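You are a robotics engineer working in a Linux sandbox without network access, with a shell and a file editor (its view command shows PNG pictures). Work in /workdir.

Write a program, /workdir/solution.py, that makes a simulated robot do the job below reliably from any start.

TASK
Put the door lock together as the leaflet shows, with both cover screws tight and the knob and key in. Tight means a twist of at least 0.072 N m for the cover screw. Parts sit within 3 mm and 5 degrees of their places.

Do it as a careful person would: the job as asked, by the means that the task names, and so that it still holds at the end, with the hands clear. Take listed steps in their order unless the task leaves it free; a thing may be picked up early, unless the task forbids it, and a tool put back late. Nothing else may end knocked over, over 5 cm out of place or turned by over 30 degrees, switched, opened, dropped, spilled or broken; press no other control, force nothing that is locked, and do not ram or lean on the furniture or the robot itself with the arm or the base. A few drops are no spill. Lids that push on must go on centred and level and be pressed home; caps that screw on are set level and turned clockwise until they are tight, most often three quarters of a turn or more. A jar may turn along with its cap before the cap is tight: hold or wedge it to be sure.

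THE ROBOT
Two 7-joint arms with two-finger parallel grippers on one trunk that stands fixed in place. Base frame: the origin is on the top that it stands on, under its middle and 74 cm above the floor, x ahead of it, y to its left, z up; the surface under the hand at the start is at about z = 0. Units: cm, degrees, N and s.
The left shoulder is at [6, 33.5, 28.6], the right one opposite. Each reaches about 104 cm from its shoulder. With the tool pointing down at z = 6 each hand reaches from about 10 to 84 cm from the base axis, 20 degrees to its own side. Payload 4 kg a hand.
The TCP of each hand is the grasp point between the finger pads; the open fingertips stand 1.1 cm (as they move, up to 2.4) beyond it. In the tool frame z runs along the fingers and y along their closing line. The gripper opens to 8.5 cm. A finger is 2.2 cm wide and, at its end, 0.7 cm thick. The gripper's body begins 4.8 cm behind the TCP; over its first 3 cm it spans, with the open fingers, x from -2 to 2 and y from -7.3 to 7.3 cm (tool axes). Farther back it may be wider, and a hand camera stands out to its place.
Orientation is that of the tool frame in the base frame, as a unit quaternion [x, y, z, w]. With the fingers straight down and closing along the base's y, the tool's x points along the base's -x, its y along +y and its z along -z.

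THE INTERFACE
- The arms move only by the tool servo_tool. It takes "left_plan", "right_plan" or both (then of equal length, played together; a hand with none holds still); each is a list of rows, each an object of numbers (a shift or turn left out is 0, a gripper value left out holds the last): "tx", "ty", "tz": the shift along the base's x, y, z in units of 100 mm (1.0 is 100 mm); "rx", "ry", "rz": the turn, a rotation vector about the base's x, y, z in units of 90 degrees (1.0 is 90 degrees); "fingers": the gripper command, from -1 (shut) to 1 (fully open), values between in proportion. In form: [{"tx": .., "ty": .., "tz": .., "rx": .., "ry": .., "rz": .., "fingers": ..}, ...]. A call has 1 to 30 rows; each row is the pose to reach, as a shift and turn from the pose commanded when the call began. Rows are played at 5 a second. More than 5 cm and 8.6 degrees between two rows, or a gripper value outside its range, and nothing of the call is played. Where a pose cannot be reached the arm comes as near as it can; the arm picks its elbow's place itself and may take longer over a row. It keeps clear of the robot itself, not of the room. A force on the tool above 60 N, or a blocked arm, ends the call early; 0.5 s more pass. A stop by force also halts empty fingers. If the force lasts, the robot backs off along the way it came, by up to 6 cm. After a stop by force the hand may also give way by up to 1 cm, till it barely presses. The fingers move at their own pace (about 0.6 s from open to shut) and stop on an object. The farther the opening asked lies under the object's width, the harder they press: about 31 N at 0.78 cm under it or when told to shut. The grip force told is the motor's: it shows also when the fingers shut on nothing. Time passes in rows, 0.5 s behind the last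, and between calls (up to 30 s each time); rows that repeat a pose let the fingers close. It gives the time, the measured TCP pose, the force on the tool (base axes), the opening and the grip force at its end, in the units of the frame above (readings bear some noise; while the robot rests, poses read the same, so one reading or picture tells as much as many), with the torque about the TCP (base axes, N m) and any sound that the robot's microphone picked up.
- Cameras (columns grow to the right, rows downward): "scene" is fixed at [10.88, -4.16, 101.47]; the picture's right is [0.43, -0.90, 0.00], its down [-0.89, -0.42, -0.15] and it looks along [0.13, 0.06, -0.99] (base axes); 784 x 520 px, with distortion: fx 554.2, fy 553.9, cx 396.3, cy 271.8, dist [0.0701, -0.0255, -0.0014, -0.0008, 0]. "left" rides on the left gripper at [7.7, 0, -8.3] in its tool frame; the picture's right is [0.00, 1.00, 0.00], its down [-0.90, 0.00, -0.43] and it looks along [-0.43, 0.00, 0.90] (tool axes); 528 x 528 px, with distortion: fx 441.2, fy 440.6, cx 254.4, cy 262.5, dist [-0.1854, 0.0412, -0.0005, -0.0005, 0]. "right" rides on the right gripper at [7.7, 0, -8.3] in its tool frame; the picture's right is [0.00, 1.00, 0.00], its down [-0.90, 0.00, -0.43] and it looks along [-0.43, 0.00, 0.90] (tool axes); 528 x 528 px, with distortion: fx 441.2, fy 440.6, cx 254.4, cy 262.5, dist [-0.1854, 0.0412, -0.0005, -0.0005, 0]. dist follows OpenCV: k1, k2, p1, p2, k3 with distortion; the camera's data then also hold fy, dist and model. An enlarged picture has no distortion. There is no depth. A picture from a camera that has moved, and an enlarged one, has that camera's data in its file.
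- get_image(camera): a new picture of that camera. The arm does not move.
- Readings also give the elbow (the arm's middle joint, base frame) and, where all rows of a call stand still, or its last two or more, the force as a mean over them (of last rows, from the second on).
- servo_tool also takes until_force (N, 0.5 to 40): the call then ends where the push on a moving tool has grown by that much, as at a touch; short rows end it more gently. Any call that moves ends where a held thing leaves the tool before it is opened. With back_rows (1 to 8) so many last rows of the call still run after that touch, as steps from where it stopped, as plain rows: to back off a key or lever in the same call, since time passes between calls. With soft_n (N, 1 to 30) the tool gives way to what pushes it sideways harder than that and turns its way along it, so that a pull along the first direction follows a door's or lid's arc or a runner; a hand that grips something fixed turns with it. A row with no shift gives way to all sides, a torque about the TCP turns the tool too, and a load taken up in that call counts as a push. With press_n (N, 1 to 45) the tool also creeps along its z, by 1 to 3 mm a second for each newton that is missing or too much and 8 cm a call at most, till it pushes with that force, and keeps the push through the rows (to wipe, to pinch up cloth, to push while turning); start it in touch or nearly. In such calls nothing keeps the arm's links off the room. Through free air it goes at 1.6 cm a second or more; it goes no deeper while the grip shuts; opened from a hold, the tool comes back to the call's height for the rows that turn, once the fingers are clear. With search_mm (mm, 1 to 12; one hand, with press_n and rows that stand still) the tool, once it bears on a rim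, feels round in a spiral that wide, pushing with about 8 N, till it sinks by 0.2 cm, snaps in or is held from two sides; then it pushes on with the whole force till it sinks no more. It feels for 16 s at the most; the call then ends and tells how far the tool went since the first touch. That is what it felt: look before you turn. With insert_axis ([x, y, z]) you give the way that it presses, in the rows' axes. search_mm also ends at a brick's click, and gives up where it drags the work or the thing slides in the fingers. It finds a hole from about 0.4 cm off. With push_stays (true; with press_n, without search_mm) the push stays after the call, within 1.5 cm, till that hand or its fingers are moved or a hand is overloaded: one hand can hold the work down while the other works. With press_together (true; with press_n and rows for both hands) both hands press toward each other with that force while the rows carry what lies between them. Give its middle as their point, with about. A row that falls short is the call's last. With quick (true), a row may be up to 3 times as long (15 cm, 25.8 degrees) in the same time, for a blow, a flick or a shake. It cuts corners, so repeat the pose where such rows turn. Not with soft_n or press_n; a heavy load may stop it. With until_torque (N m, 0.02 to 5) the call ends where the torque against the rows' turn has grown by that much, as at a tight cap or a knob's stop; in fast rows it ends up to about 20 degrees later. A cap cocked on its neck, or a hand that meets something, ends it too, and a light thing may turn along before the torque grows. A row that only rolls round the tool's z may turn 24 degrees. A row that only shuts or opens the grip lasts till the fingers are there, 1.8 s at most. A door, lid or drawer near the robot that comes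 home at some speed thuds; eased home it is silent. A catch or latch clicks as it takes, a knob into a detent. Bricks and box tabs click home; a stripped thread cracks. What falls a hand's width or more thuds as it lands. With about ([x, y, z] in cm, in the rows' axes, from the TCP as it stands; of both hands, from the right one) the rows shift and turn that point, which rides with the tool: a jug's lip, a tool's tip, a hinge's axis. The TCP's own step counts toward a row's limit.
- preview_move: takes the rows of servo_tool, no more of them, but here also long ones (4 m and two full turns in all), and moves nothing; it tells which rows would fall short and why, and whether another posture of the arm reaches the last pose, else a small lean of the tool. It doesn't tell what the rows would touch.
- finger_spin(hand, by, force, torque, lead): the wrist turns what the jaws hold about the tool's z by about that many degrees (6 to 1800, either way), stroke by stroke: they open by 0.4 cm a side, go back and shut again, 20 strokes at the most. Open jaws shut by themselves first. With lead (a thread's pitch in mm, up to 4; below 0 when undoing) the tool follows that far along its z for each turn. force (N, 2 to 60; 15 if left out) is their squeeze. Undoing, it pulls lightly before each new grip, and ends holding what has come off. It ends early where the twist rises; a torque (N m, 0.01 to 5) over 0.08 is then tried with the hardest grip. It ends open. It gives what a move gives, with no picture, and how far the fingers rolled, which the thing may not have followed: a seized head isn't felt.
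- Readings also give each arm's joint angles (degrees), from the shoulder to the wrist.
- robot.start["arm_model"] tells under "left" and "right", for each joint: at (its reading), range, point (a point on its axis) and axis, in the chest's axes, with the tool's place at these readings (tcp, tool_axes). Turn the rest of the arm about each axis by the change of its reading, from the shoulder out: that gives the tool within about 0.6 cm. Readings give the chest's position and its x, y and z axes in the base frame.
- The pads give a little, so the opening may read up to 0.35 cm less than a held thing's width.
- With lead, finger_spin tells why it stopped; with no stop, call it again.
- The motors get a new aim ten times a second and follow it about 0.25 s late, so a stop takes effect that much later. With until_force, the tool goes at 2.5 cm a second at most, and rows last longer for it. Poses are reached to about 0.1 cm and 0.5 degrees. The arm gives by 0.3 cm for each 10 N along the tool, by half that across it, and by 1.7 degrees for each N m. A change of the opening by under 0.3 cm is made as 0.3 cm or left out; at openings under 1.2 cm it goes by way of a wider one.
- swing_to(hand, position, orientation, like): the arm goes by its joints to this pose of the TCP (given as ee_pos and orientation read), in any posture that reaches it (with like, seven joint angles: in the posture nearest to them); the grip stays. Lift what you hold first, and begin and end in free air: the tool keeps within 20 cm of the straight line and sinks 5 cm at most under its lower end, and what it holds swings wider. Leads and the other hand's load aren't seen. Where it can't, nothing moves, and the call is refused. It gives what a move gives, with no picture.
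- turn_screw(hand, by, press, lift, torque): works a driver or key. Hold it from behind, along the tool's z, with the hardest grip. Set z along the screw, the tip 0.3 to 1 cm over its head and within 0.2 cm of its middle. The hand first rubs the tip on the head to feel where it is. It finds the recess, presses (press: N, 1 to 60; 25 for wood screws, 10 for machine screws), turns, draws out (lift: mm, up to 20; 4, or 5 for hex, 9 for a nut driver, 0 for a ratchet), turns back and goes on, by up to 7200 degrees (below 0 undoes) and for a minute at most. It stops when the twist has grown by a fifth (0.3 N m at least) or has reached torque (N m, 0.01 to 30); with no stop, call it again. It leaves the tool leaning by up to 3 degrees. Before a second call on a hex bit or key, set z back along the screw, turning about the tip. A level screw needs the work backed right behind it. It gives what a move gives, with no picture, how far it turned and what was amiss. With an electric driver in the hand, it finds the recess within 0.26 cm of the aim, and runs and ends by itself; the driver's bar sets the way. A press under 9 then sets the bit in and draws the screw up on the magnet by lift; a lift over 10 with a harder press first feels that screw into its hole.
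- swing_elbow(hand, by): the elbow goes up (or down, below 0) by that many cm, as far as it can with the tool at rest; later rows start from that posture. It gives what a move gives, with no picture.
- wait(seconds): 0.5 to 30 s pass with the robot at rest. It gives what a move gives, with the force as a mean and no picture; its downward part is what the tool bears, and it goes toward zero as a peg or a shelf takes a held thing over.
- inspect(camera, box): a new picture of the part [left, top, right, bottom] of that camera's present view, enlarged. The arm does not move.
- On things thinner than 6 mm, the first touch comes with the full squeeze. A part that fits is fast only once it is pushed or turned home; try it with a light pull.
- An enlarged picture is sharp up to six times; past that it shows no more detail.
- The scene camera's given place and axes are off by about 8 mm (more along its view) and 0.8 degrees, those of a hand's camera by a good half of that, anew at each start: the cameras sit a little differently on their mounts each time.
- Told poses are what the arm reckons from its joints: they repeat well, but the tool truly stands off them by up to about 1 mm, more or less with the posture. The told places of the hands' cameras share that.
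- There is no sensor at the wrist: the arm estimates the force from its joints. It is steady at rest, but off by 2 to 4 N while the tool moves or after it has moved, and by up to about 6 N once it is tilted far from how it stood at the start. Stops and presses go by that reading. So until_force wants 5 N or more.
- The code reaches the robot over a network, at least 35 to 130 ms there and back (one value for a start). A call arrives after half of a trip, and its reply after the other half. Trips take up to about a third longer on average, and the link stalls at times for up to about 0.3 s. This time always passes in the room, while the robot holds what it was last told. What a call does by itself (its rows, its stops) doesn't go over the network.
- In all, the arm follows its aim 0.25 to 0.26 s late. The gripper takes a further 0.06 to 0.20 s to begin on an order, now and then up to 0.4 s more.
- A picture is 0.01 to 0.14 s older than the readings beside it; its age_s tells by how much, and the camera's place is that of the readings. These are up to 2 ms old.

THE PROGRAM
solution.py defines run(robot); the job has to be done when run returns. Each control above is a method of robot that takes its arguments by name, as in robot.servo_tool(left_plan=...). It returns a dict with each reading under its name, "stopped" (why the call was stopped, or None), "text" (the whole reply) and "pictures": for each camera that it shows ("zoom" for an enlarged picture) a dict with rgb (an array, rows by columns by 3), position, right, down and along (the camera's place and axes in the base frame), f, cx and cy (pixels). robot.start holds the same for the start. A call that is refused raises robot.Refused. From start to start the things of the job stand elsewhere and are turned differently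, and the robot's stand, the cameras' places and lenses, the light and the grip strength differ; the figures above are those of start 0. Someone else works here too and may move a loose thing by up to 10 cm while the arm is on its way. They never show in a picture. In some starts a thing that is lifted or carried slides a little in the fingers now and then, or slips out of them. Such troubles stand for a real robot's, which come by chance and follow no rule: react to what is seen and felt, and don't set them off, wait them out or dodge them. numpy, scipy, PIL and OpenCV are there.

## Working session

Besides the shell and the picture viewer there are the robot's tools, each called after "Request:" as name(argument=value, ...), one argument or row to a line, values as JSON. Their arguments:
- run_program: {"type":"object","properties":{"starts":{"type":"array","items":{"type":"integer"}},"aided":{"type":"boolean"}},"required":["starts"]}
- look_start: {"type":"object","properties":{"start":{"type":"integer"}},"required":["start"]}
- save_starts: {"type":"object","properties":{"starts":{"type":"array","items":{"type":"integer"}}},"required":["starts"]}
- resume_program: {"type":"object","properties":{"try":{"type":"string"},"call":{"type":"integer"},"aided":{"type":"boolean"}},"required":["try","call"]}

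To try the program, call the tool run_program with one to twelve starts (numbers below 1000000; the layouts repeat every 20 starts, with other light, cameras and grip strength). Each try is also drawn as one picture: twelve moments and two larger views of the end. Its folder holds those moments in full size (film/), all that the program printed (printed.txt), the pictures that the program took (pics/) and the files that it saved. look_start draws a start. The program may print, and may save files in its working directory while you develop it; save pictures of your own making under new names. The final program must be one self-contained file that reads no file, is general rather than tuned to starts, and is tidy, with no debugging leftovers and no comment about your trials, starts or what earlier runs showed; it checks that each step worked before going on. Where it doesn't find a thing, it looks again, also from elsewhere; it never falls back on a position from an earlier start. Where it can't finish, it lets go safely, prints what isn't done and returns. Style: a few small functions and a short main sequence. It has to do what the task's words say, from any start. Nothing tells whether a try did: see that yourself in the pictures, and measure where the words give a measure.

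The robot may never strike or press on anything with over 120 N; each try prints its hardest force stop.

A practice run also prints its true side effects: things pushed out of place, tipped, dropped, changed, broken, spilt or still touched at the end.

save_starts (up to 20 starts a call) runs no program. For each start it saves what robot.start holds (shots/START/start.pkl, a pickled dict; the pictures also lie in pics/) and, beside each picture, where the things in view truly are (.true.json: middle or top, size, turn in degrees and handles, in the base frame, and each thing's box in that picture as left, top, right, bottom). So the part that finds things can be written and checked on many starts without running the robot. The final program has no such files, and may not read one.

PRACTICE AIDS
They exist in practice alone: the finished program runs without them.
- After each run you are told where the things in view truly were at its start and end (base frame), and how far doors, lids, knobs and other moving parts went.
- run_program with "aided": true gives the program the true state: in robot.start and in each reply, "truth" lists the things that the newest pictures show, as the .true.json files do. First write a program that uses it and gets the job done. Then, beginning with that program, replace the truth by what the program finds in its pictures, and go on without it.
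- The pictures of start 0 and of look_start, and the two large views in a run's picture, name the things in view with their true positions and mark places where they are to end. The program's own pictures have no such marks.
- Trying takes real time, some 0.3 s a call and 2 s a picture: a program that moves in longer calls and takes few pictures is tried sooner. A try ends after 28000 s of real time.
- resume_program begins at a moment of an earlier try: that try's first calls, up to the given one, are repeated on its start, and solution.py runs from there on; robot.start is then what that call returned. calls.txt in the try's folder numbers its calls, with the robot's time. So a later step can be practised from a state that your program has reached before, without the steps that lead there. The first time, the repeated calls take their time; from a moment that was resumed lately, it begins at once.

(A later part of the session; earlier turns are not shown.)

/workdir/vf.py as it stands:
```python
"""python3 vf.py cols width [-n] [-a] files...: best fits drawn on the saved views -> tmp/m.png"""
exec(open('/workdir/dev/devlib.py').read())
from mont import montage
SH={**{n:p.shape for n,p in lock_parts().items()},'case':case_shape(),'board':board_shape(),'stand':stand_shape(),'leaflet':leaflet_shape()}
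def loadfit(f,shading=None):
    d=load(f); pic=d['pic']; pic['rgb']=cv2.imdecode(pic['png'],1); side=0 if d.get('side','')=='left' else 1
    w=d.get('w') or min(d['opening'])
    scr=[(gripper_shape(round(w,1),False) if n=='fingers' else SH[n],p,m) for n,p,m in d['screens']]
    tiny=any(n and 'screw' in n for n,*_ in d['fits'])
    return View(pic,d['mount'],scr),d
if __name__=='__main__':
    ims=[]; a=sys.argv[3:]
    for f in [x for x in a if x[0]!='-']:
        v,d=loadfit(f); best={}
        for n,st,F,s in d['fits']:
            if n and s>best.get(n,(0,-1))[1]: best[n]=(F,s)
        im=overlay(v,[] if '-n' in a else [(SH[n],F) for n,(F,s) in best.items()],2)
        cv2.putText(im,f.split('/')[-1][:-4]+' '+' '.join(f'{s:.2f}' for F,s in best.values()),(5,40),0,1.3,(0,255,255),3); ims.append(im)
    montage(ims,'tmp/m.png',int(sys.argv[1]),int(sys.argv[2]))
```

```bash
cd /workdir && awk '/===== screw1/,/===== screw2/' runs/048_start41/log.txt | grep -v " reg \|STOP servo_tool stopped in row.*asked\|PREVIEW" | cut -c1-140 | sed 's/  */ /g' | head -170
```

```text
[406] ===== screw1 t 546.0
[406] PLAN screw 2 16.16 -13.92 0.08 | 101.6 28.6 -115.5 -> [11.7 22.3] left hold 2 [122.2 0. 3.8 3.6]
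[411] examine screw 2 l 0.62 (4: 0.72) 0.21 15.80 -13.82 0.08 | 101.9 28.1 -115.9 1.03
[413] examine screw 2 l 0.72 (4: 0.72) 0.47 15.80 -13.84 0.08 | 102.0 28.0 -116.0 1.02
[415] creep 1.92 False left [-0. 0.07 0.28] F [ 0.3 -0.3 1.3]
[416] shut 2.26 38.3
[416] pick True w [2.26, 2.26]
[420] creep 1.60 True left [-0.02 -0.02 0.12] F [ 0.7 -0.6 3. ]
[422] PLAN screw 2 11.72 22.24 0.05 | -93.4 38.8 106.2 -> [-3. -5.8] right hold 0 [135.7 49.7 2.5 1.6]
[430] examine screw 2 r 0.77 (4: 0.77) 0.00 11.18 22.30 0.05 | -93.8 38.4 106.6 1.10
[432] examine screw 2 r 0.71 (4: 0.75) 0.35 11.20 22.28 0.05 | -94.7 37.3 107.6 1.07
[434] creep 1.97 False left [0.05 0.06 0.45] F [-2.3 -1.5 -0.9]
[435] shut 0.89 38.5
[435] pick True w [3.92, 0.89]
[439] measure 0.46 (7: 0.82) 0.49 hand 0.06 0.06 0.10 | 0.5 -0.0 -0.3 off 0.00 -0.08 3.12 | -0.4 0.3 159.2 w 0.89
[442] measure 0.50 (7: 0.83) 0.55 hand -0.02 -0.05 -0.02 | -0.7 0.1 0.4 off -0.01 0.06 1.75 | 0.1 -0.9 159.9 w 0.89
[444] creep 0.87 False left [-0. -0. 0.54] F [-1.7 2.6 2. ]
[445] creep -0.30 True left [ 0.01 -0. -0. ] F [-0.9 2.1 1.3]
[446] creep 0.89 False left [0.06 0.03 0.58] F [-1.7 0.9 2.1]
[447] creep -0.30 True left [-0.05 -0.01 0.04] F [-1.6 1.5 0.5]
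[448] creep 0.92 False left [-0.04 0.01 0.6 ] F [-2.6 0.9 1.7]
[449] creep -0.30 True left [ 0.02 -0.08 0.02] F [-0.7 2.2 0.8]
[450] creep 0.92 False left [-0.03 -0. 0.36] F [-1.4 1. 0.3]
[451] creep -0.30 True left [ 0.05 -0.01 -0.07] F [-1.5 1.1 1.3]
[452] creep 0.59 False left [ 0.07 -0. 0.59] F [-2. 1.2 2.2]
[453] creep -0.30 True left [-0.1 -0.02 0.02] F [-1.1 1.8 0.9]
[454] creep 0.91 False left [-0.05 0.05 0.58] F [-1.7 2.4 2.1]
[455] creep -0.30 True left [ 0.03 -0.06 -0.03] F [-1.3 1.2 1.4]
[456] creep 0.85 False left [-0.02 -0.02 0.36] F [-0.2 0.3 2.6]
[457] creep -0.30 True left [-0.01 -0.01 -0.04] F [-0.7 0.5 1.3]
[458] creep 0.62 False left [-0.01 0.02 0.34] F [-1.3 1.4 1.5]
[459] creep -0.30 True left [-0.01 0.02 -0.03] F [0.4 2. 1.7]
[460] creep 0.61 False left [-0.01 0. 0.33] F [0.2 0.9 2.4]
[462] measure 0.45 (7: 0.63) 0.48 hand -0.01 -0.03 -0.01 | -0.2 0.1 0.1 off -0.39 -0.01 1.02 | -0.2 -0.4 159.7 w 0.89
[467] measure 0.49 (7: 0.86) 0.48 hand -0.01 0.07 -0.00 | 1.2 0.1 -0.7 off 0.04 -0.08 3.16 | 0.3 1.7 159.5 w 0.89
[470] measure 0.56 (7: 0.78) 0.50 hand -0.01 -0.05 0.01 | -0.7 0.1 0.4 off 0.01 0.02 1.63 | -0.6 -1.0 160.3 w 0.89
[472] creep 0.91 False left [-0.04 0.06 0.53] F [-1.5 1. 1.6]
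[473] creep -0.30 True left [-0.07 -0.02 -0. ] F [-1.1 0.9 1. ]
[474] creep 0.88 False left [-0. -0.03 0.59] F [-1.4 1.2 2.1]
[475] creep -0.30 True left [-0.04 0.04 -0.05] F [-0.8 0.9 1. ]
[476] creep 0.84 False left [ 0.05 -0.01 0.57] F [ 0.3 -0.5 2. ]
[477] creep -0.30 True left [-0. -0. -0.02] F [-0.3 0.1 1.2]
[478] creep 0.85 True left [-0.06 0.03 0.03] F [-0.3 0.6 1.3]
[480] measure 0.42 (7: 0.62) 0.38 hand 0.26 0.03 0.43 | 2.4 -0.1 -1.4 off -0.66 0.21 1.16 | 1.3 3.2 158.3 w 0.89
[485] measure 0.50 (7: 0.82) 0.55 hand -0.25 -0.02 -0.41 | -1.7 0.1 1.0 off 0.28 -0.08 2.70 | -0.6 -2.0 161.0 w 0.89
[489] measure 0.42 (7: 0.85) 0.52 hand -0.03 -0.00 -0.04 | -0.1 0.1 0.1 off 0.00 0.02 3.17 | -0.1 -0.6 160.2 w 0.89
[492] measure 0.51 (7: 0.78) 0.54 hand 0.06 -0.05 0.11 | -0.7 0.1 0.4 off 0.02 0.01 1.69 | -0.6 -0.7 160.6 w 0.89
[494] creep 0.97 False left [0.01 0.02 0.51] F [-0.7 1.8 1.9]
[495] creep -0.30 True left [-0.03 -0.02 -0.02] F [-0.5 1.6 0.2]
[496] creep 0.84 False left [-0.03 0.01 0.57] F [-0.9 1.7 1.7]
[497] creep -0.30 True left [ 0.01 0.06 -0.03] F [-0.5 1.8 2.3]
[498] creep 0.84 False left [-0.04 -0.03 0.56] F [0.1 0.6 1.7]
[499] creep -0.30 True left [ 0.08 -0.02 -0.03] F [-0.6 0.6 1.5]
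[500] creep 0.83 False left [0.06 0.02 0.6 ] F [-1.2 0.7 1.4]
[501] creep -0.30 True left [-0.02 -0.04 -0.03] F [-1.5 1.5 0.3]
[502] creep 0.87 False left [-0.07 -0.05 0.57] F [-1. 1.9 2.4]
[503] creep -0.30 True left [ 0. 0.06 -0.03] F [0.2 2.2 0.1]
[504] creep 0.84 False left [0. 0.06 0.58] F [-0.7 2. 1.7]
[505] creep -0.30 True left [ 0.08 -0.04 0.01] F [-1.4 0.7 0.8]
[506] creep 0.89 False left [-0.04 0.01 0.57] F [-0.8 1.5 1.4]
[507] creep -0.30 True left [ 0.07 -0.1 0.03] F [-0.6 2.1 0.7]
[508] creep 0.90 False left [0. 0.09 0.57] F [0.2 1.9 2. ]
[509] creep -0.30 True left [ 0.01 -0.09 -0.03] F [0.1 1.4 0.8]
[510] creep 0.84 False left [ 0.02 -0.06 0.58] F [-0.1 0.9 1.5]
[512] measure 0.52 (7: 0.73) 0.57 hand -0.01 0.09 -0.01 | 2.3 -0.0 -1.4 off -0.14 -0.16 1.26 | 0.7 3.3 158.3 w 0.89
[517] measure 0.50 (7: 0.87) 0.52 hand -0.02 -0.05 -0.02 | -1.4 0.0 0.8 off 0.02 0.10 3.17 | -0.3 -2.1 160.6 w 0.89
[520] measure 0.49 (7: 0.82) 0.46 hand 0.02 -0.00 0.03 | -0.0 -0.0 0.0 off -0.03 -0.01 1.69 | 0.1 -0.3 160.4 w 0.89
[522] creep 0.86 False left [0.01 0.02 0.52] F [-1.3 1.4 2.4]
[523] creep -0.30 True left [ 0.03 0.03 -0.05] F [-1.9 2. 1.5]
[524] creep 0.82 False left [-0.02 -0.04 0.58] F [-0.6 1.6 3.1]
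[525] creep -0.30 True left [-0.02 0.03 0. ] F [-1.7 1.6 0.9]
[526] creep 0.88 False left [0.03 0.02 0.57] F [-0.6 0.1 1. ]
[527] creep -0.30 True left [-0.02 -0.07 0.04] F [0.1 1.3 0.7]
[528] creep 0.91 False left [0.06 0.04 0.32] F [-1.1 2.4 1.5]
[529] creep -0.30 True left [-0.05 0.03 -0.01] F [-1.4 1.3 0.2]
[530] creep 0.61 False left [0.01 0.01 0.56] F [0. 1.5 0.7]
[531] creep -0.30 True left [-0.07 -0.06 0.07] F [0. 0.9 1.2]
[532] creep 0.93 False left [ 0. -0.04 0.57] F [-1.9 1.1 1.2]
[533] creep -0.30 True left [-0.06 0.04 -0.04] F [-0.2 2.2 0.1]
[534] creep 0.83 False left [0.04 0.03 0.32] F [0.1 1.5 2.5]
[535] creep -0.30 True left [ 0.04 -0. -0.01] F [-0.2 2.2 0.2]
[536] creep 0.61 False left [-0.07 -0.01 0.32] F [-0.6 1.2 1.9]
[537] creep -0.30 True left [ 0.02 -0.07 -0.04] F [-1. 1.2 1.5]
[538] creep 0.58 False left [ 0.03 -0.05 0.56] F [-1.2 2.2 2.3]
[540] measure 0.51 (7: 0.77) 0.54 hand -0.00 0.01 0.00 | -0.0 0.0 0.0 off -0.48 -0.12 1.28 | 0.1 -0.5 159.9 w 0.89
[543] STOP servo_tool stopped in row 22 (right hand): the held thing left the tool; the commanded pose is now th
[543] DROPPED screw 2 11.24 22.34 4.09 | -94.8 37.8 107.4 w 0.0 None
[554] examine screw 2 l 0.85 (4: 0.85) 0.25 8.12 24.84 0.05 | -72.0 58.4 81.8 1.21
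[554] PLAN screw 2 8.12 24.84 0.05 | -72.0 58.4 81.8 -> [ 0.3 23.7] right hold 0 [282.6 0. 2.5 3.4]
[561] examine screw 2 r 0.86 (4: 0.86) 0.12 8.31 24.67 0.05 | -71.7 58.7 81.4 1.19
[563] examine screw 2 r 0.89 (4: 0.89) 0.51 8.31 24.60 0.05 | -71.6 58.7 81.3 1.21
[565] creep 2.03 False left [-0.03 -0.06 0.52] F [-2. 0.7 0.1]
[566] creep 0.52 False left [-0.01 -0.01 0.52] F [-1.4 0.1 0.5]
[568] pick False w [3.92, 2.48]
[568] PLAN screw 2 8.31 24.60 0.05 | -71.6 58.7 81.3 -> [-7. 23.] left hold 2 [212.3 -24. 3.8 3.7]
[576] examine screw 2 l 0.74 (4: 0.74) 0.21 7.98 24.71 0.05 | -71.6 58.7 81.3 1.09
[578] examine screw 2 l 0.72 (4: 0.72) 0.47 7.90 24.66 0.05 | -71.2 59.0 80.9 1.05
[580] creep 1.89 False left [ 0.04 -0.01 0.3 ] F [-1.6 -0.8 3.2]
[581] shut 2.26 38.8
[581] pick True w [2.26, 2.48]
[584] creep 1.66 False left [-0.02 -0.07 0.15] F [1.3 1.4 2.6]
[586] PLAN screw 2 -7.05 22.93 0.06 | 0.1 82.7 -0.3 -> [-3. -5.8] right hold 0 [ 0.4 49.7 2.5 1.6]
[594] examine screw 2 r 0.77 (4: 0.80) 0.04 -6.93 22.65 0.06 | -0.1 82.7 -0.0 1.11
[596] examine screw 2 r 0.65 (4: 0.65) 0.26 -6.98 22.65 0.06 | -0.2 82.7 0.1 0.99
[598] creep 1.92 False left [ 0.01 -0.03 0.5 ] F [-0.4 0.3 1.4]
[599] creep 0.50 False left [ 0.03 -0.01 0.5 ] F [ 0.7 -0.1 1.3]
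[601] pick False w [3.89, 2.48]
[601] PLAN screw 2 -6.98 22.65 0.06 | -0.2 82.7 0.1 -> [-0. 23.] left hold 2 [111.3 -24. 3.8 3.7]
[609] examine screw 2 l 0.79 (4: 0.79) 0.28 -7.09 22.73 0.06 | -0.5 82.7 0.4 1.11
[611] examine screw 2 l 0.79 (4: 0.81) 0.33 -7.04 22.72 0.06 | -1.8 82.7 2.0 1.12
[613] creep 1.82 False left [-0.02 -0.03 0.26] F [ 1.1 -1. 2.7]
[614] shut 0.3 33.1
[616] pick False w [3.81, 2.48]
[616] PLAN screw 2 -7.04 22.72 0.06 | -1.8 82.7 2.0 -> [-3. -5.8] right hold 0 [ 3.2 49.7 2.5 3.5]
[624] examine screw 2 r 0.31 (8: 0.67) 0.67 -6.15 22.87 0.06 | 58.4 67.3 -66.4 0.82
[624] pick False w [3.81, 2.48]
[624] PLAN screw 2 -6.15 22.87 0.06 | 58.4 67.3 -66.4 -> [ 2. 23.] right hold 3 [239. 0. 3.8 4. ]
[629] examine screw 2 r 0.64 (4: 0.65) 0.17 -6.23 22.74 0.06 | 61.4 65.5 -69.8 0.97
[631] examine screw 2 r 0.69 (4: 0.69) 0.37 -6.27 22.69 0.06 | 62.1 65.1 -70.6 1.02
[633] creep 1.88 False left [ 0.01 -0.07 0.41] F [-1.9 -0.6 0.4]
[634] shut 0.93 38.7
[634] pick True w [3.81, 0.93]
[637] creep 1.66 False left [ 0.06 -0.02 0.14] F [-2.2 0.8 -0.4]
[639] PLAN screw 2 2.10 22.99 0.19 | 118.8 0.2 -135.0 -> [-3. -5.8] right hold 0 [-178.8 42.7 2.5 1.7]
[644] examine screw 2 r 0.15 (8: 0.74) 0.74 1.93 22.05 0.19 | -92.2 40.0 104.8 1.06
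[644] pick False w [3.81, 2.55]
[644] PLAN screw 2 1.93 22.05 0.19 | -92.2 40.0 104.8 -> [ 0.3 23.7] right hold 1 [339.1 0. 2.8 3.7]
[649] examine screw 2 r 0.82 (4: 0.82) 0.25 2.01 22.07 0.19 | -92.4 39.8 105.0 1.14
[651] examine screw 2 r 0.91 (4: 0.91) 0.58 1.96 22.04 0.19 | -92.3 39.9 104.9 1.22
[653] creep 1.91 False left [-0.02 -0.02 0.34] F [-1.2 0.6 0.1]
[654] shut 0.93 38.8
[654] pick True w [3.81, 0.93]
[658] creep 1.69 True left [-0.09 0.01 0.27] F [-1. 0.4 4. ]
[660] PLAN screw 2 0.19 23.74 0.19 | 32.5 78.0 -36.9 -> [-3. -5.8] right hold 0 [-44.2 49.7 2.5 1.7]
[665] examine screw 2 r 0.00 (8: 0.71) 0.71 -0.23 22.92 0.19 | 10.5 82.2 -11.9 1.05
[665] pick False w [3.81, 2.55]
[665] PLAN screw 2 -0.23 22.92 0.19 | 10.5 82.2 -11.9 -> [-3. -5.8] right hold 0 [-13.5 42.7 2.5 2.1]
[668] examine screw 2 r 0.70 (4: 0.70) 0.00 -0.25 22.86 0.19 | 10.5 82.2 -11.9 1.02
[670] examine screw 2 r 0.70 (4: 0.70) 0.26 -0.24 22.88 0.19 | 11.0 82.2 -12.4 1.03
[672] creep 1.94 False left [0.05 0.04 0.37] F [-1.3 2.4 1.5]
[673] shut 0.89 38.6
[673] pick True w [3.81, 0.89]
[677] measure 0.50 (7: 0.76) 0.47 hand -0.03 0.10 -0.05 | 1.0 0.0 -0.5 off -0.02 0.09 3.01 | 0.9 -0.5 -60.2 w 0.89
[680] measure 0.48 (7: 0.81) 0.48 hand -0.01 0.01 -0.01 | 0.3 -0.0 -0.1 off 0.00 0.00 1.67 | 0.1 -0.0 -60.4 w 0.89
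[682] creep 0.90 True left [-0.06 0.03 0.03] F [-2.8 -0.6 -1.9]
[684] measure 0.44 (7: 0.54) 0.38 hand -0.00 0.03 -0.01 | 0.2 -0.1 -0.1 off -0.02 0.06 0.76 | 0.2 -0.3 -60.0 w 0.89
[688] examine screw 2 r 0.91 (4: 0.91) 0.42 -3.02 -5.71 1.28 | 0.7 -0.9 -60.0 0.91
[688] ===== screw2 t 1012.4
```

```bash
cd /workdir && awk '/===== latch/,/===== screw2/' runs/048_start41/log.txt | grep " reg \|=====\|PLAN\|measure" | cut -c1-125 | sed 's/  */ /g' | head -75; sed -n 95,175p dev/b_vision.py
```

```text
[250] ===== latch t 352.5
[250] PLAN cover -5.77 -19.51 1.03 | -0.0 0.0 -0.1 -> [0. 0.] left hold 0 [41.5 0. 4.2 1.1]
[255] reg 0.71 0.73 0.01 -0.02 -0.01 | -0.0 0.0 -0.0
[268] measure 0.22 (59: 0.44) 0.32 hand -0.27 -0.15 0.19 | 3.1 3.5 -0.3 off -0.33 -0.19 2.52 | 3.5 3.5 0.1 w 2.52
[271] measure 0.35 (59: 0.57) 0.13 hand 0.18 0.09 -0.51 | -1.0 -3.7 -0.0 off 0.20 0.09 1.83 | -1.4 -3.4 -0.3 w 2.52
[274] measure 0.48 (5: 0.86) 0.86 hand 0.22 0.09 -0.41 | -3.9 -1.0 -2.8 off 0.23 0.11 1.80 | -3.7 -1.4 -2.7 w 2.52
[276] measure 0.86 0.90 hand 0.00 0.02 -0.01 | -0.3 0.0 -0.2 off 0.04 -0.02 0.81 | -0.4 0.2 -0.2 w 2.52
[279] measure 0.86 0.87 hand -0.02 0.04 -0.05 | -0.0 -0.4 -0.0 off -0.04 0.02 -0.02 | -0.1 -0.2 -0.2 w 2.52
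[282] reg 0.66 0.65 -0.01 0.04 -0.04 | -0.0 -0.0 0.1
[283] ===== cover t 395.3
[283] PLAN screw 1 4.75 10.86 0.05 | -24.7 80.0 28.1 -> [0. 4.5] left hold 0 [34.5 42.7 1.8 2.8]
[296] reg 0.88 0.88 0.00 -0.02 0.01 | 0.0 -0.0 0.0
[297] measure 0.54 (7: 0.87) 0.50 hand 0.02 0.11 0.05 | 1.5 -0.1 -0.7 off 0.02 0.17 3.22 | 1.5 0.6 39.0 w 0.89
[299] reg 0.87 0.87 -0.02 0.01 0.00 | 0.0 0.0 0.1
[300] measure 0.55 (7: 0.81) 0.48 hand -0.01 0.02 0.00 | 0.8 0.1 -0.4 off -0.00 0.04 1.62 | 1.0 0.4 39.3 w 0.89
[307] reg 0.80 0.80 -0.00 -0.01 -0.01 | 0.0 0.0 0.1
[308] measure 0.37 (7: 0.52) 0.38 hand 0.01 -0.13 0.03 | -4.3 0.0 2.0 off 0.29 0.04 0.82 | -4.2 -1.5 42.0 w 0.89
[312] reg 0.87 0.87 -0.02 0.00 0.01 | 0.0 -0.0 -0.1
[313] measure 0.53 (7: 0.85) 0.50 hand 0.01 0.14 0.03 | 2.3 -0.1 -1.1 off -0.01 0.05 3.18 | 2.2 0.7 38.6 w 0.89
[315] reg 0.85 0.85 0.04 0.00 -0.01 | 0.0 0.0 0.1
[316] measure 0.57 (7: 0.80) 0.43 hand 0.01 -0.06 0.02 | -0.1 -0.0 0.1 off 0.03 0.07 1.61 | 0.2 -0.3 40.1 w 0.89
[335] reg 0.88 0.89 -0.05 0.03 -0.01 | 0.0 0.0 0.4
[336] measure 0.54 (7: 0.81) 0.53 hand -0.01 0.01 -0.03 | 0.2 -0.1 -0.1 off -0.23 0.06 1.31 | 0.2 0.1 39.4 w 0.89
[340] reg 0.88 0.87 -0.00 -0.01 0.03 | 0.0 -0.0 -0.0
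[341] measure 0.53 (7: 0.78) 0.51 hand 0.00 -0.01 -0.00 | -0.4 -0.1 0.2 off -0.03 0.02 3.10 | -0.4 -0.4 40.1 w 0.89
[343] reg 0.88 0.87 -0.01 0.00 -0.01 | 0.0 0.0 0.0
[344] measure 0.58 (7: 0.82) 0.46 hand -0.00 0.03 -0.00 | 1.3 -0.0 -0.6 off 0.07 -0.02 1.69 | 1.2 0.3 39.5 w 0.89
[349] reg 0.87 0.87 0.02 -0.00 -0.02 | 0.0 0.0 0.0
[350] measure 0.49 (7: 0.62) 0.48 hand 0.00 -0.00 0.00 | -0.7 -0.0 0.3 off 0.01 0.01 1.05 | -0.4 -0.6 40.3 w 0.89
[353] reg 0.90 0.90 0.01 0.01 -0.02 | 0.0 -0.0 -0.1
[359] reg 0.83 0.82 0.01 -0.02 0.01 | -0.0 0.0 0.1
[365] reg 0.84 0.83 -0.01 -0.03 0.08 | -0.0 0.0 -0.0
[371] reg 0.71 0.71 -0.01 0.00 -0.04 | -0.0 0.0 -0.1
[378] PLAN screw 1 -0.37 4.42 2.72 | -16.4 81.5 18.6 -> [0. 4.5] left hold 0 [23.3 42.7 2.5 2.2]
[390] reg 0.86 0.86 -0.03 0.03 -0.03 | -0.0 -0.0 0.2
[391] measure 0.51 (7: 0.69) 0.53 hand 0.06 -0.02 0.12 | -3.6 -0.0 1.7 off 0.03 0.01 2.92 | -3.4 -1.0 41.6 w 0.93
[394] reg 0.89 0.89 -0.00 0.00 0.01 | 0.0 -0.0 0.0
[395] measure 0.50 (7: 0.69) 0.43 hand 0.02 0.01 0.03 | 0.3 -0.0 -0.1 off -0.02 -0.04 3.05 | -0.0 -0.1 40.3 w 0.93
[397] reg 0.84 0.84 -0.00 -0.03 -0.01 | 0.0 -0.0 -0.0
[398] measure 0.54 (7: 0.74) 0.54 hand -0.03 -0.02 -0.06 | 0.1 -0.0 -0.0 off 0.01 0.03 1.48 | 0.1 -0.1 40.0 w 0.93
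[401] reg 0.84 0.84 0.00 0.02 0.01 | 0.0 -0.0 -0.0
[402] measure 0.42 (7: 0.58) 0.46 hand 0.00 0.02 0.00 | -0.1 -0.0 0.0 off 0.02 0.01 0.97 | -0.1 -0.2 40.0 w 0.93
[405] reg 0.87 0.87 0.02 -0.01 -0.04 | 0.0 -0.0 -0.1
[406] ===== screw1 t 546.0
[406] PLAN screw 2 16.16 -13.92 0.08 | 101.6 28.6 -115.5 -> [11.7 22.3] left hold 2 [122.2 0. 3.8 3.6]
[422] PLAN screw 2 11.72 22.24 0.05 | -93.4 38.8 106.2 -> [-3. -5.8] right hold 0 [135.7 49.7 2.5 1.6]
[438] reg 0.80 0.82 -0.07 0.04 0.04 | 0.0 0.0 0.6
[439] measure 0.46 (7: 0.82) 0.49 hand 0.06 0.06 0.10 | 0.5 -0.0 -0.3 off 0.00 -0.08 3.12 | -0.4 0.3 159.2 w 0.89
[441] reg 0.84 0.83 -0.00 0.03 -0.05 | -0.0 -0.0 0.2
[442] measure 0.50 (7: 0.83) 0.55 hand -0.02 -0.05 -0.02 | -0.7 0.1 0.4 off -0.01 0.06 1.75 | 0.1 -0.9 159.9 w 0.89
[461] reg 0.82 0.81 0.01 -0.01 -0.01 | -0.0 0.0 0.3
[462] measure 0.45 (7: 0.63) 0.48 hand -0.01 -0.03 -0.01 | -0.2 0.1 0.1 off -0.39 -0.01 1.02 | -0.2 -0.4 159.7 w 0.89
[466] reg 0.83 0.84 -0.00 -0.02 0.02 | -0.0 0.0 -0.0
[467] measure 0.49 (7: 0.86) 0.48 hand -0.01 0.07 -0.00 | 1.2 0.1 -0.7 off 0.04 -0.08 3.16 | 0.3 1.7 159.5 w 0.89
[469] reg 0.79 0.79 0.01 -0.00 -0.02 | 0.0 0.0 0.1
[470] measure 0.56 (7: 0.78) 0.50 hand -0.01 -0.05 0.01 | -0.7 0.1 0.4 off 0.01 0.02 1.63 | -0.6 -1.0 160.3 w 0.89
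[479] reg 0.79 0.80 0.00 0.04 0.02 | 0.0 0.0 0.1
[480] measure 0.42 (7: 0.62) 0.38 hand 0.26 0.03 0.43 | 2.4 -0.1 -1.4 off -0.66 0.21 1.16 | 1.3 3.2 158.3 w 0.89
[484] reg 0.85 0.85 0.02 -0.02 0.02 | -0.0 0.0 -0.2
[485] measure 0.50 (7: 0.82) 0.55 hand -0.25 -0.02 -0.41 | -1.7 0.1 1.0 off 0.28 -0.08 2.70 | -0.6 -2.0 161.0 w 0.89
[488] reg 0.84 0.83 -0.02 0.00 -0.03 | -0.0 0.0 -0.0
[489] measure 0.42 (7: 0.85) 0.52 hand -0.03 -0.00 -0.04 | -0.1 0.1 0.1 off 0.00 0.02 3.17 | -0.1 -0.6 160.2 w 0.89
[491] reg 0.80 0.80 0.00 -0.00 0.01 | -0.0 -0.0 0.1
[492] measure 0.51 (7: 0.78) 0.54 hand 0.06 -0.05 0.11 | -0.7 0.1 0.4 off 0.02 0.01 1.69 | -0.6 -0.7 160.6 w 0.89
[511] reg 0.77 0.77 -0.01 -0.00 0.01 | -0.0 -0.0 0.1
[512] measure 0.52 (7: 0.73) 0.57 hand -0.01 0.09 -0.01 | 2.3 -0.0 -1.4 off -0.14 -0.16 1.26 | 0.7 3.3 158.3 w 0.89
[516] reg 0.80 0.83 0.01 0.01 -0.02 | -0.0 0.0 -0.2
[517] measure 0.50 (7: 0.87) 0.52 hand -0.02 -0.05 -0.02 | -1.4 0.0 0.8 off 0.02 0.10 3.17 | -0.3 -2.1 160.6 w 0.89
[519] reg 0.78 0.79 -0.01 -0.00 0.01 | 0.0 0.0 0.1
[520] measure 0.49 (7: 0.82) 0.46 hand 0.02 -0.00 0.03 | -0.0 -0.0 0.0 off -0.03 -0.01 1.69 | 0.1 -0.3 160.4 w 0.89
[539] reg 0.83 0.82 -0.00 -0.01 -0.01 | -0.0 0.0 0.1
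[540] measure 0.51 (7: 0.77) 0.54 hand -0.00 0.01 0.00 | -0.0 0.0 0.0 off -0.48 -0.12 1.28 | 0.1 -0.5 159.9 w 0.89
[554] PLAN screw 2 8.12 24.84 0.05 | -72.0 58.4 81.8 -> [ 0.3 23.7] right hold 0 [282.6 0. 2.5 3.4]
[568] PLAN screw 2 8.31 24.60 0.05 | -71.6 58.7 81.3 -> [-7. 23.] left hold 2 [212.3 -24. 3.8 3.7]
[586] PLAN screw 2 -7.05 22.93 0.06 | 0.1 82.7 -0.3 -> [-3. -5.8] right hold 0 [ 0.4 49.7 2.5 1.6]
        nx, ny = normals[:, 0, None, None], normals[:, 1, None, None]
        across, along = norm(gx * nx + gy * ny), norm(gy * nx - gx * ny)
        left, middle, right = across[:, :-2], across[:, 1:-1], across[:, 2:]
        worth = self.strength(middle - 1.5 * along[:, 1:-1]) * (middle >= left) * (middle > right)
        best = (worth * np.exp(-1.5 * (offsets[1:-1] / reach) ** 2)).argmax(axis=1)
        left, middle, right, worth = (a[np.arange(len(at)), best] for a in (left, middle, right, worth))
        fine = np.clip(0.25 * (right - left) / np.maximum(2 * middle - left - right, 1e-6), -0.25, 0.25)
        return offsets[1 + best] + fine, worth

    def direction_maps(self):
        """Edge strength in each of twelve directions."""
        if self.by_direction is None:
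            gx, gy = self.slopes
            xx, xy, yy = (gx * gx).sum(2), (gx * gy).sum(2), (gy * gy).sum(2)
            double = np.arctan2(2 * xy, xx - yy)
            strength = self.strength(np.sqrt(np.hypot(xx - yy, 2 * xy)))
            self.by_direction = [strength * np.exp(4 * (np.cos(double - k * np.pi / 6) - 1)).astype(np.float32)
                                 for k in range(12)]
        return self.by_direction


def balance(normals):
    """Weights for edge points that keep the most common direction from outvoting the others."""
    double = (normals @ (1, 1j)) ** 2
    weights = np.exp(3 * np.outer(double, double[::len(double) // 60 + 1].conj()).real).sum(axis=1) ** -0.6
    return weights / weights.sum()


def level_grid(middle, cells, cell):
    steps = cell * np.arange(-cells, cells + 1)
    return np.stack(np.broadcast_arrays(middle[0] + steps[:, None], middle[1] + steps, middle[2]), axis=-1)


def edge_scores(shape, view, frames, cells, cell):
    """How well the picture's edges fit the shape at each of the frames, for each level shift."""
    middle, eye = carry(frames[0], shape.middle), view.camera[:3, 3]
    outlines = [view.edges(shape, frame, whole=cells * cell > 3) for frame in frames]
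    scores = np.zeros((len(frames), 2 * cells + 1, 2 * cells + 1), np.float32)
    if min(len(points) for points, *_ in outlines) < 8:
        return scores
    middle[2], patterns = np.median(carry(frames[0], outlines[0][0])[:, 2]), []
    for frame, (points, _, normals, _) in zip(frames, outlines):
        some = np.linspace(0, len(points) - 1, min(len(points), 120)).astype(int)
        rays = carry(frame, points[some]) - eye
        flat = np.clip((eye - middle + rays * (middle[2] - eye[2]) / np.minimum(rays[:, 2:], -0.1))[:, :2], -20, 20)
        patterns.append(((flat / cell).round().astype(int), normals[some]))
    rim = max(np.abs(spots).max() for spots, _ in patterns)
    grid = view.pixels(level_grid(middle, cells + rim, cell)).astype(np.float32)
    spread = np.ones((2 * round(0.6 * cell * view.scale(middle)) + 1,) * 2, np.uint8)
    maps = np.array([cv2.remap(cv2.dilate(m, spread), grid, None, cv2.INTER_LINEAR) for m in view.direction_maps()])
    maps -= 0.8 * maps.mean(axis=0)
    for score, (spots, normals) in zip(scores, patterns):
        ways = (heading(normals.T) / 15).round().astype(int) % 12
        for (i, j), way, weight in zip(spots + rim, ways, np.float32(balance(normals))):
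            score += weight * maps[way, i:i + len(score), j:j + len(score)]
    return scores


def colour_scores(shape, view, frames, cells, cell):
    """How well a small steel shape stands out from the ground at each of the frames, for each level shift."""
    middle, eye, rim = carry(frames[0], shape.middle), view.camera[:3, 3], int((shape.radius + 0.6) / cell)
    pixels, patch = view.pixels(level_grid(middle, cells + rim, cell)), level_grid(middle, rim, cell)
    sharp = cv2.blur(view.rgb, (max(1, round(cell * view.scale(middle))) | 1,) * 2)
    rgb = cv2.remap(sharp, pixels.astype(np.float32), None, cv2.INTER_LINEAR, borderMode=cv2.BORDER_REPLICATE)
    light = rgb.mean(axis=2, keepdims=True) + 15
    tint = np.float32(np.dstack([rgb / light * 100, 16 * np.log(light)]))
    grounds = [median_filter(tint, round(6 / cell), mode="nearest", axes=axis) for axis in (0, 1)]
    odd, grey = norm(tint - grounds).min(axis=0) ** 2, np.clip((60 - tint[..., 0] + tint[..., 2]) / 25, 0, 1)
    odd, scores = grey * odd / (odd + 30), []
    for frame in frames:
        inside, close, around = (shape.hides(carry(inv(frame), patch.reshape(-1, 3)), carry(inv(frame), eye), margin)
                                 .reshape(patch.shape[:2]) for margin in (-0.03, 0.1, 0.5))
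        ring = around & ~close
        scores.append(cv2.filter2D(odd, -1, np.float32(inside / inside.sum() - 1.3 * ring / ring.sum())))
    return (np.array(scores) * view.shows(pixels))[:, rim:-rim, rim:-rim]


def thread_score(view, frame):
    """How clearly, from 0 to 1, the shank of a screw at this pose shows ridges that the ground beside it does not."""
    facing = frame @ pose(yaw=heading(carry(inv(frame), view.camera[:3, 3])))
    strips = [[(0.2, middle + y, z) for y in (-0.07, -0.035, 0, 0.035, 0.07) for middle in (0, -0.4, 0.4)]
```

```bash
cd /workdir && sed -n 175,250p dev/b_vision.py; ls runs/048_start41/fits | grep "^4[3-9]\|^54" | tr '\n' ' '; python3 vf.py 3 520 runs/048_start41/fits/{442,462,470,480,540,680}_me0.pkl
```

```text
    strips = [[(0.2, middle + y, z) for y in (-0.07, -0.035, 0, 0.035, 0.07) for middle in (0, -0.4, 0.4)]
              for z in np.arange(0.25, 1.55, 0.0125)]
    rgb = cv2.remap(view.rgb, np.float32(view.pixels(np.array(strips), facing)), None, cv2.INTER_LINEAR)
    light = np.log(rgb.reshape(-1, 5, 3, 3).mean(axis=(1, 3)) + 15)
    shank, *beside = np.median(abs(light[6:] - 2 * light[3:-3] + light[:-6]), axis=0)
    return np.clip(50 * (shank - sum(beside)), 0, 1)


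def search(shape, view, start, radius, turns, cell, count=1, scoring=edge_scores):
    """The best places of a shape when it is shifted level from start and turned about its middle: (score, pose)."""
    middle, cells = carry(start, shape.middle), int(np.ceil(radius / cell))
    frames = [pose(middle, turn) @ shift(*-middle) @ start for turn in turns]
    scores, found, gap = scoring(shape, view, frames, cells, cell), [], round(1 / cell)
    for _ in range(count):
        k, i, j = np.unravel_index(scores.argmax(), scores.shape)
        found.append((scores[k, i, j], shift(cell * (i - cells), cell * (j - cells)) @ frames[k]))
        scores[:, max(0, i - gap):i + gap + 1, max(0, j - gap):j + gap + 1] = -1
    return found


def refine(shape, view, frame, doubt, reach=0.2, pivot=None):
    """Moves a shape onto the edges in the picture; doubt is the spread to expect of its shift and turn about the
    pivot. Returns the pose and the share of the visible edges that it meets."""
    pivot = shift(*carry(frame, shape.middle)) if pivot is None else pivot
    from_pivot, values, doubt = inv(pivot) @ frame, np.zeros(6), np.array(doubt, float)
    scale = view.scale(pivot[:3, 3])
    for span in np.maximum(np.geomspace(reach, 0.03, 9) * scale, 1.5):
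        frame, *nudged = (pivot @ motion(values + nudge) @ from_pivot for nudge in 1e-3 * np.eye(7, 6, -1))
        points, at, normals, _ = view.edges(shape, frame)
        if len(points) < 12:
            return frame, 0.0
        offsets, worth = view.nearest_edges(at, normals, span)
        rates = 1e3 * np.array([((view.pixels(points, other) - at) * normals).sum(axis=1) for other in nudged])
        weights = balance(normals)
        pull = rates * 60 * weights * worth / (1 + (offsets / (0.35 * span)) ** 2) ** 2 / (0.33 * span) ** 2
        values += np.linalg.solve(pull @ rates.T + np.diag(doubt ** -2), pull @ offsets - values / doubt ** 2)
    met = (worth > 0.2) & (np.abs(offsets) < max(0.04 * scale, 1.0))
    return pivot @ motion(values) @ from_pivot, weights[met].sum() * min(1, len(points) / max(25, 0.12 * len(shape.lines)))


def best_fit(fits):
    return max(fits, key=lambda fit: fit[1])


def locate(shape, view, starts, radius, turns, doubt):
    """Searches around each of the starts and refines what it finds: the best pose and its share."""
    cell = min(0.1, shape.radius / 25)
    found = [search(shape, view, start, radius, turns, cell)[0][1] for start in starts]
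    return best_fit(refine(shape, view, frame, doubt, max(2 * cell, 0.1)) for frame in found)


def locate_face_on(shape, view, frame, radius, turns, doubt):
    """Like locate, but searches across the line of sight and turns about it; the doubt is in the camera's axes."""
    upright = pose(roll=180) @ inv(view.camera)
    view = view.turned_by(upright)
    starts = [search(shape, view, upright @ frame, radius, [turn], 0.025)[0][1] for turn in turns]
    found, share = best_fit(refine(shape, view, start, doubt, 0.05) for start in starts)
    return inv(upright) @ found, share


def rock(shape, view, fit, doubt):
    """Tries to better a poor fit with the shape tipped each way, and nearer to or farther from the camera."""
    for size in (1.0, 0.5):
        frame, share = fit
        if not 0.25 < share < 0.75:
            break
        middle = carry(frame, shape.middle)
        ray = (middle - view.camera[:3, 3]) / norm(middle - view.camera[:3, 3])
        starts = [shift(*(middle + size * depth * ray)) @ motion([0, 0, 0, *(size * tip @ frame[:3, :2].T)])
                  @ shift(*-middle) @ frame
                  for depth, tip in itertools.product((-0.8, 0, 0.8), 12 * np.r_[np.eye(2), -np.eye(2), [(0, 0)]])]
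        fit = best_fit([fit, locate(shape, view, starts, 0.8, [0], doubt)])
    return fit
430_ex0.pkl 432_ex0.pkl 438_rg0.pkl 439_me0.pkl 441_rg0.pkl 442_me0.pkl 461_rg0.pkl 462_me0.pkl 466_rg0.pkl 467_me0.pkl 469_rg0.pkl 470_me0.pkl 479_rg0.pkl 480_me0.pkl 484_rg0.pkl 485_me0.pkl 488_rg0.pkl 489_me0.pkl 491_rg0.pkl 492_me0.pkl 540_me0.pkl 
```

```bash
cd /workdir && python3 vf.py 4 400 runs/048_start41/fits/{439,442,462,480}_me0.pkl runs/048_start41/fits/{540,680,684}_me0.pkl runs/048_start41/fits/441_rg0.pkl 2>&1 | tail -3; ls runs/048_start41/fits | grep "^68\|^67" | tr '\n' ' '; ls -la tmp/m.png
```

```text
670_ex0.pkl 676_rg0.pkl 677_me0.pkl 679_rg0.pkl 680_me0.pkl 683_rg0.pkl 684_me0.pkl 687_rg0.pkl 688_ex0.pkl -rw-r--r-- 1 agent agent 1634849 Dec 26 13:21 tmp/m.png
```

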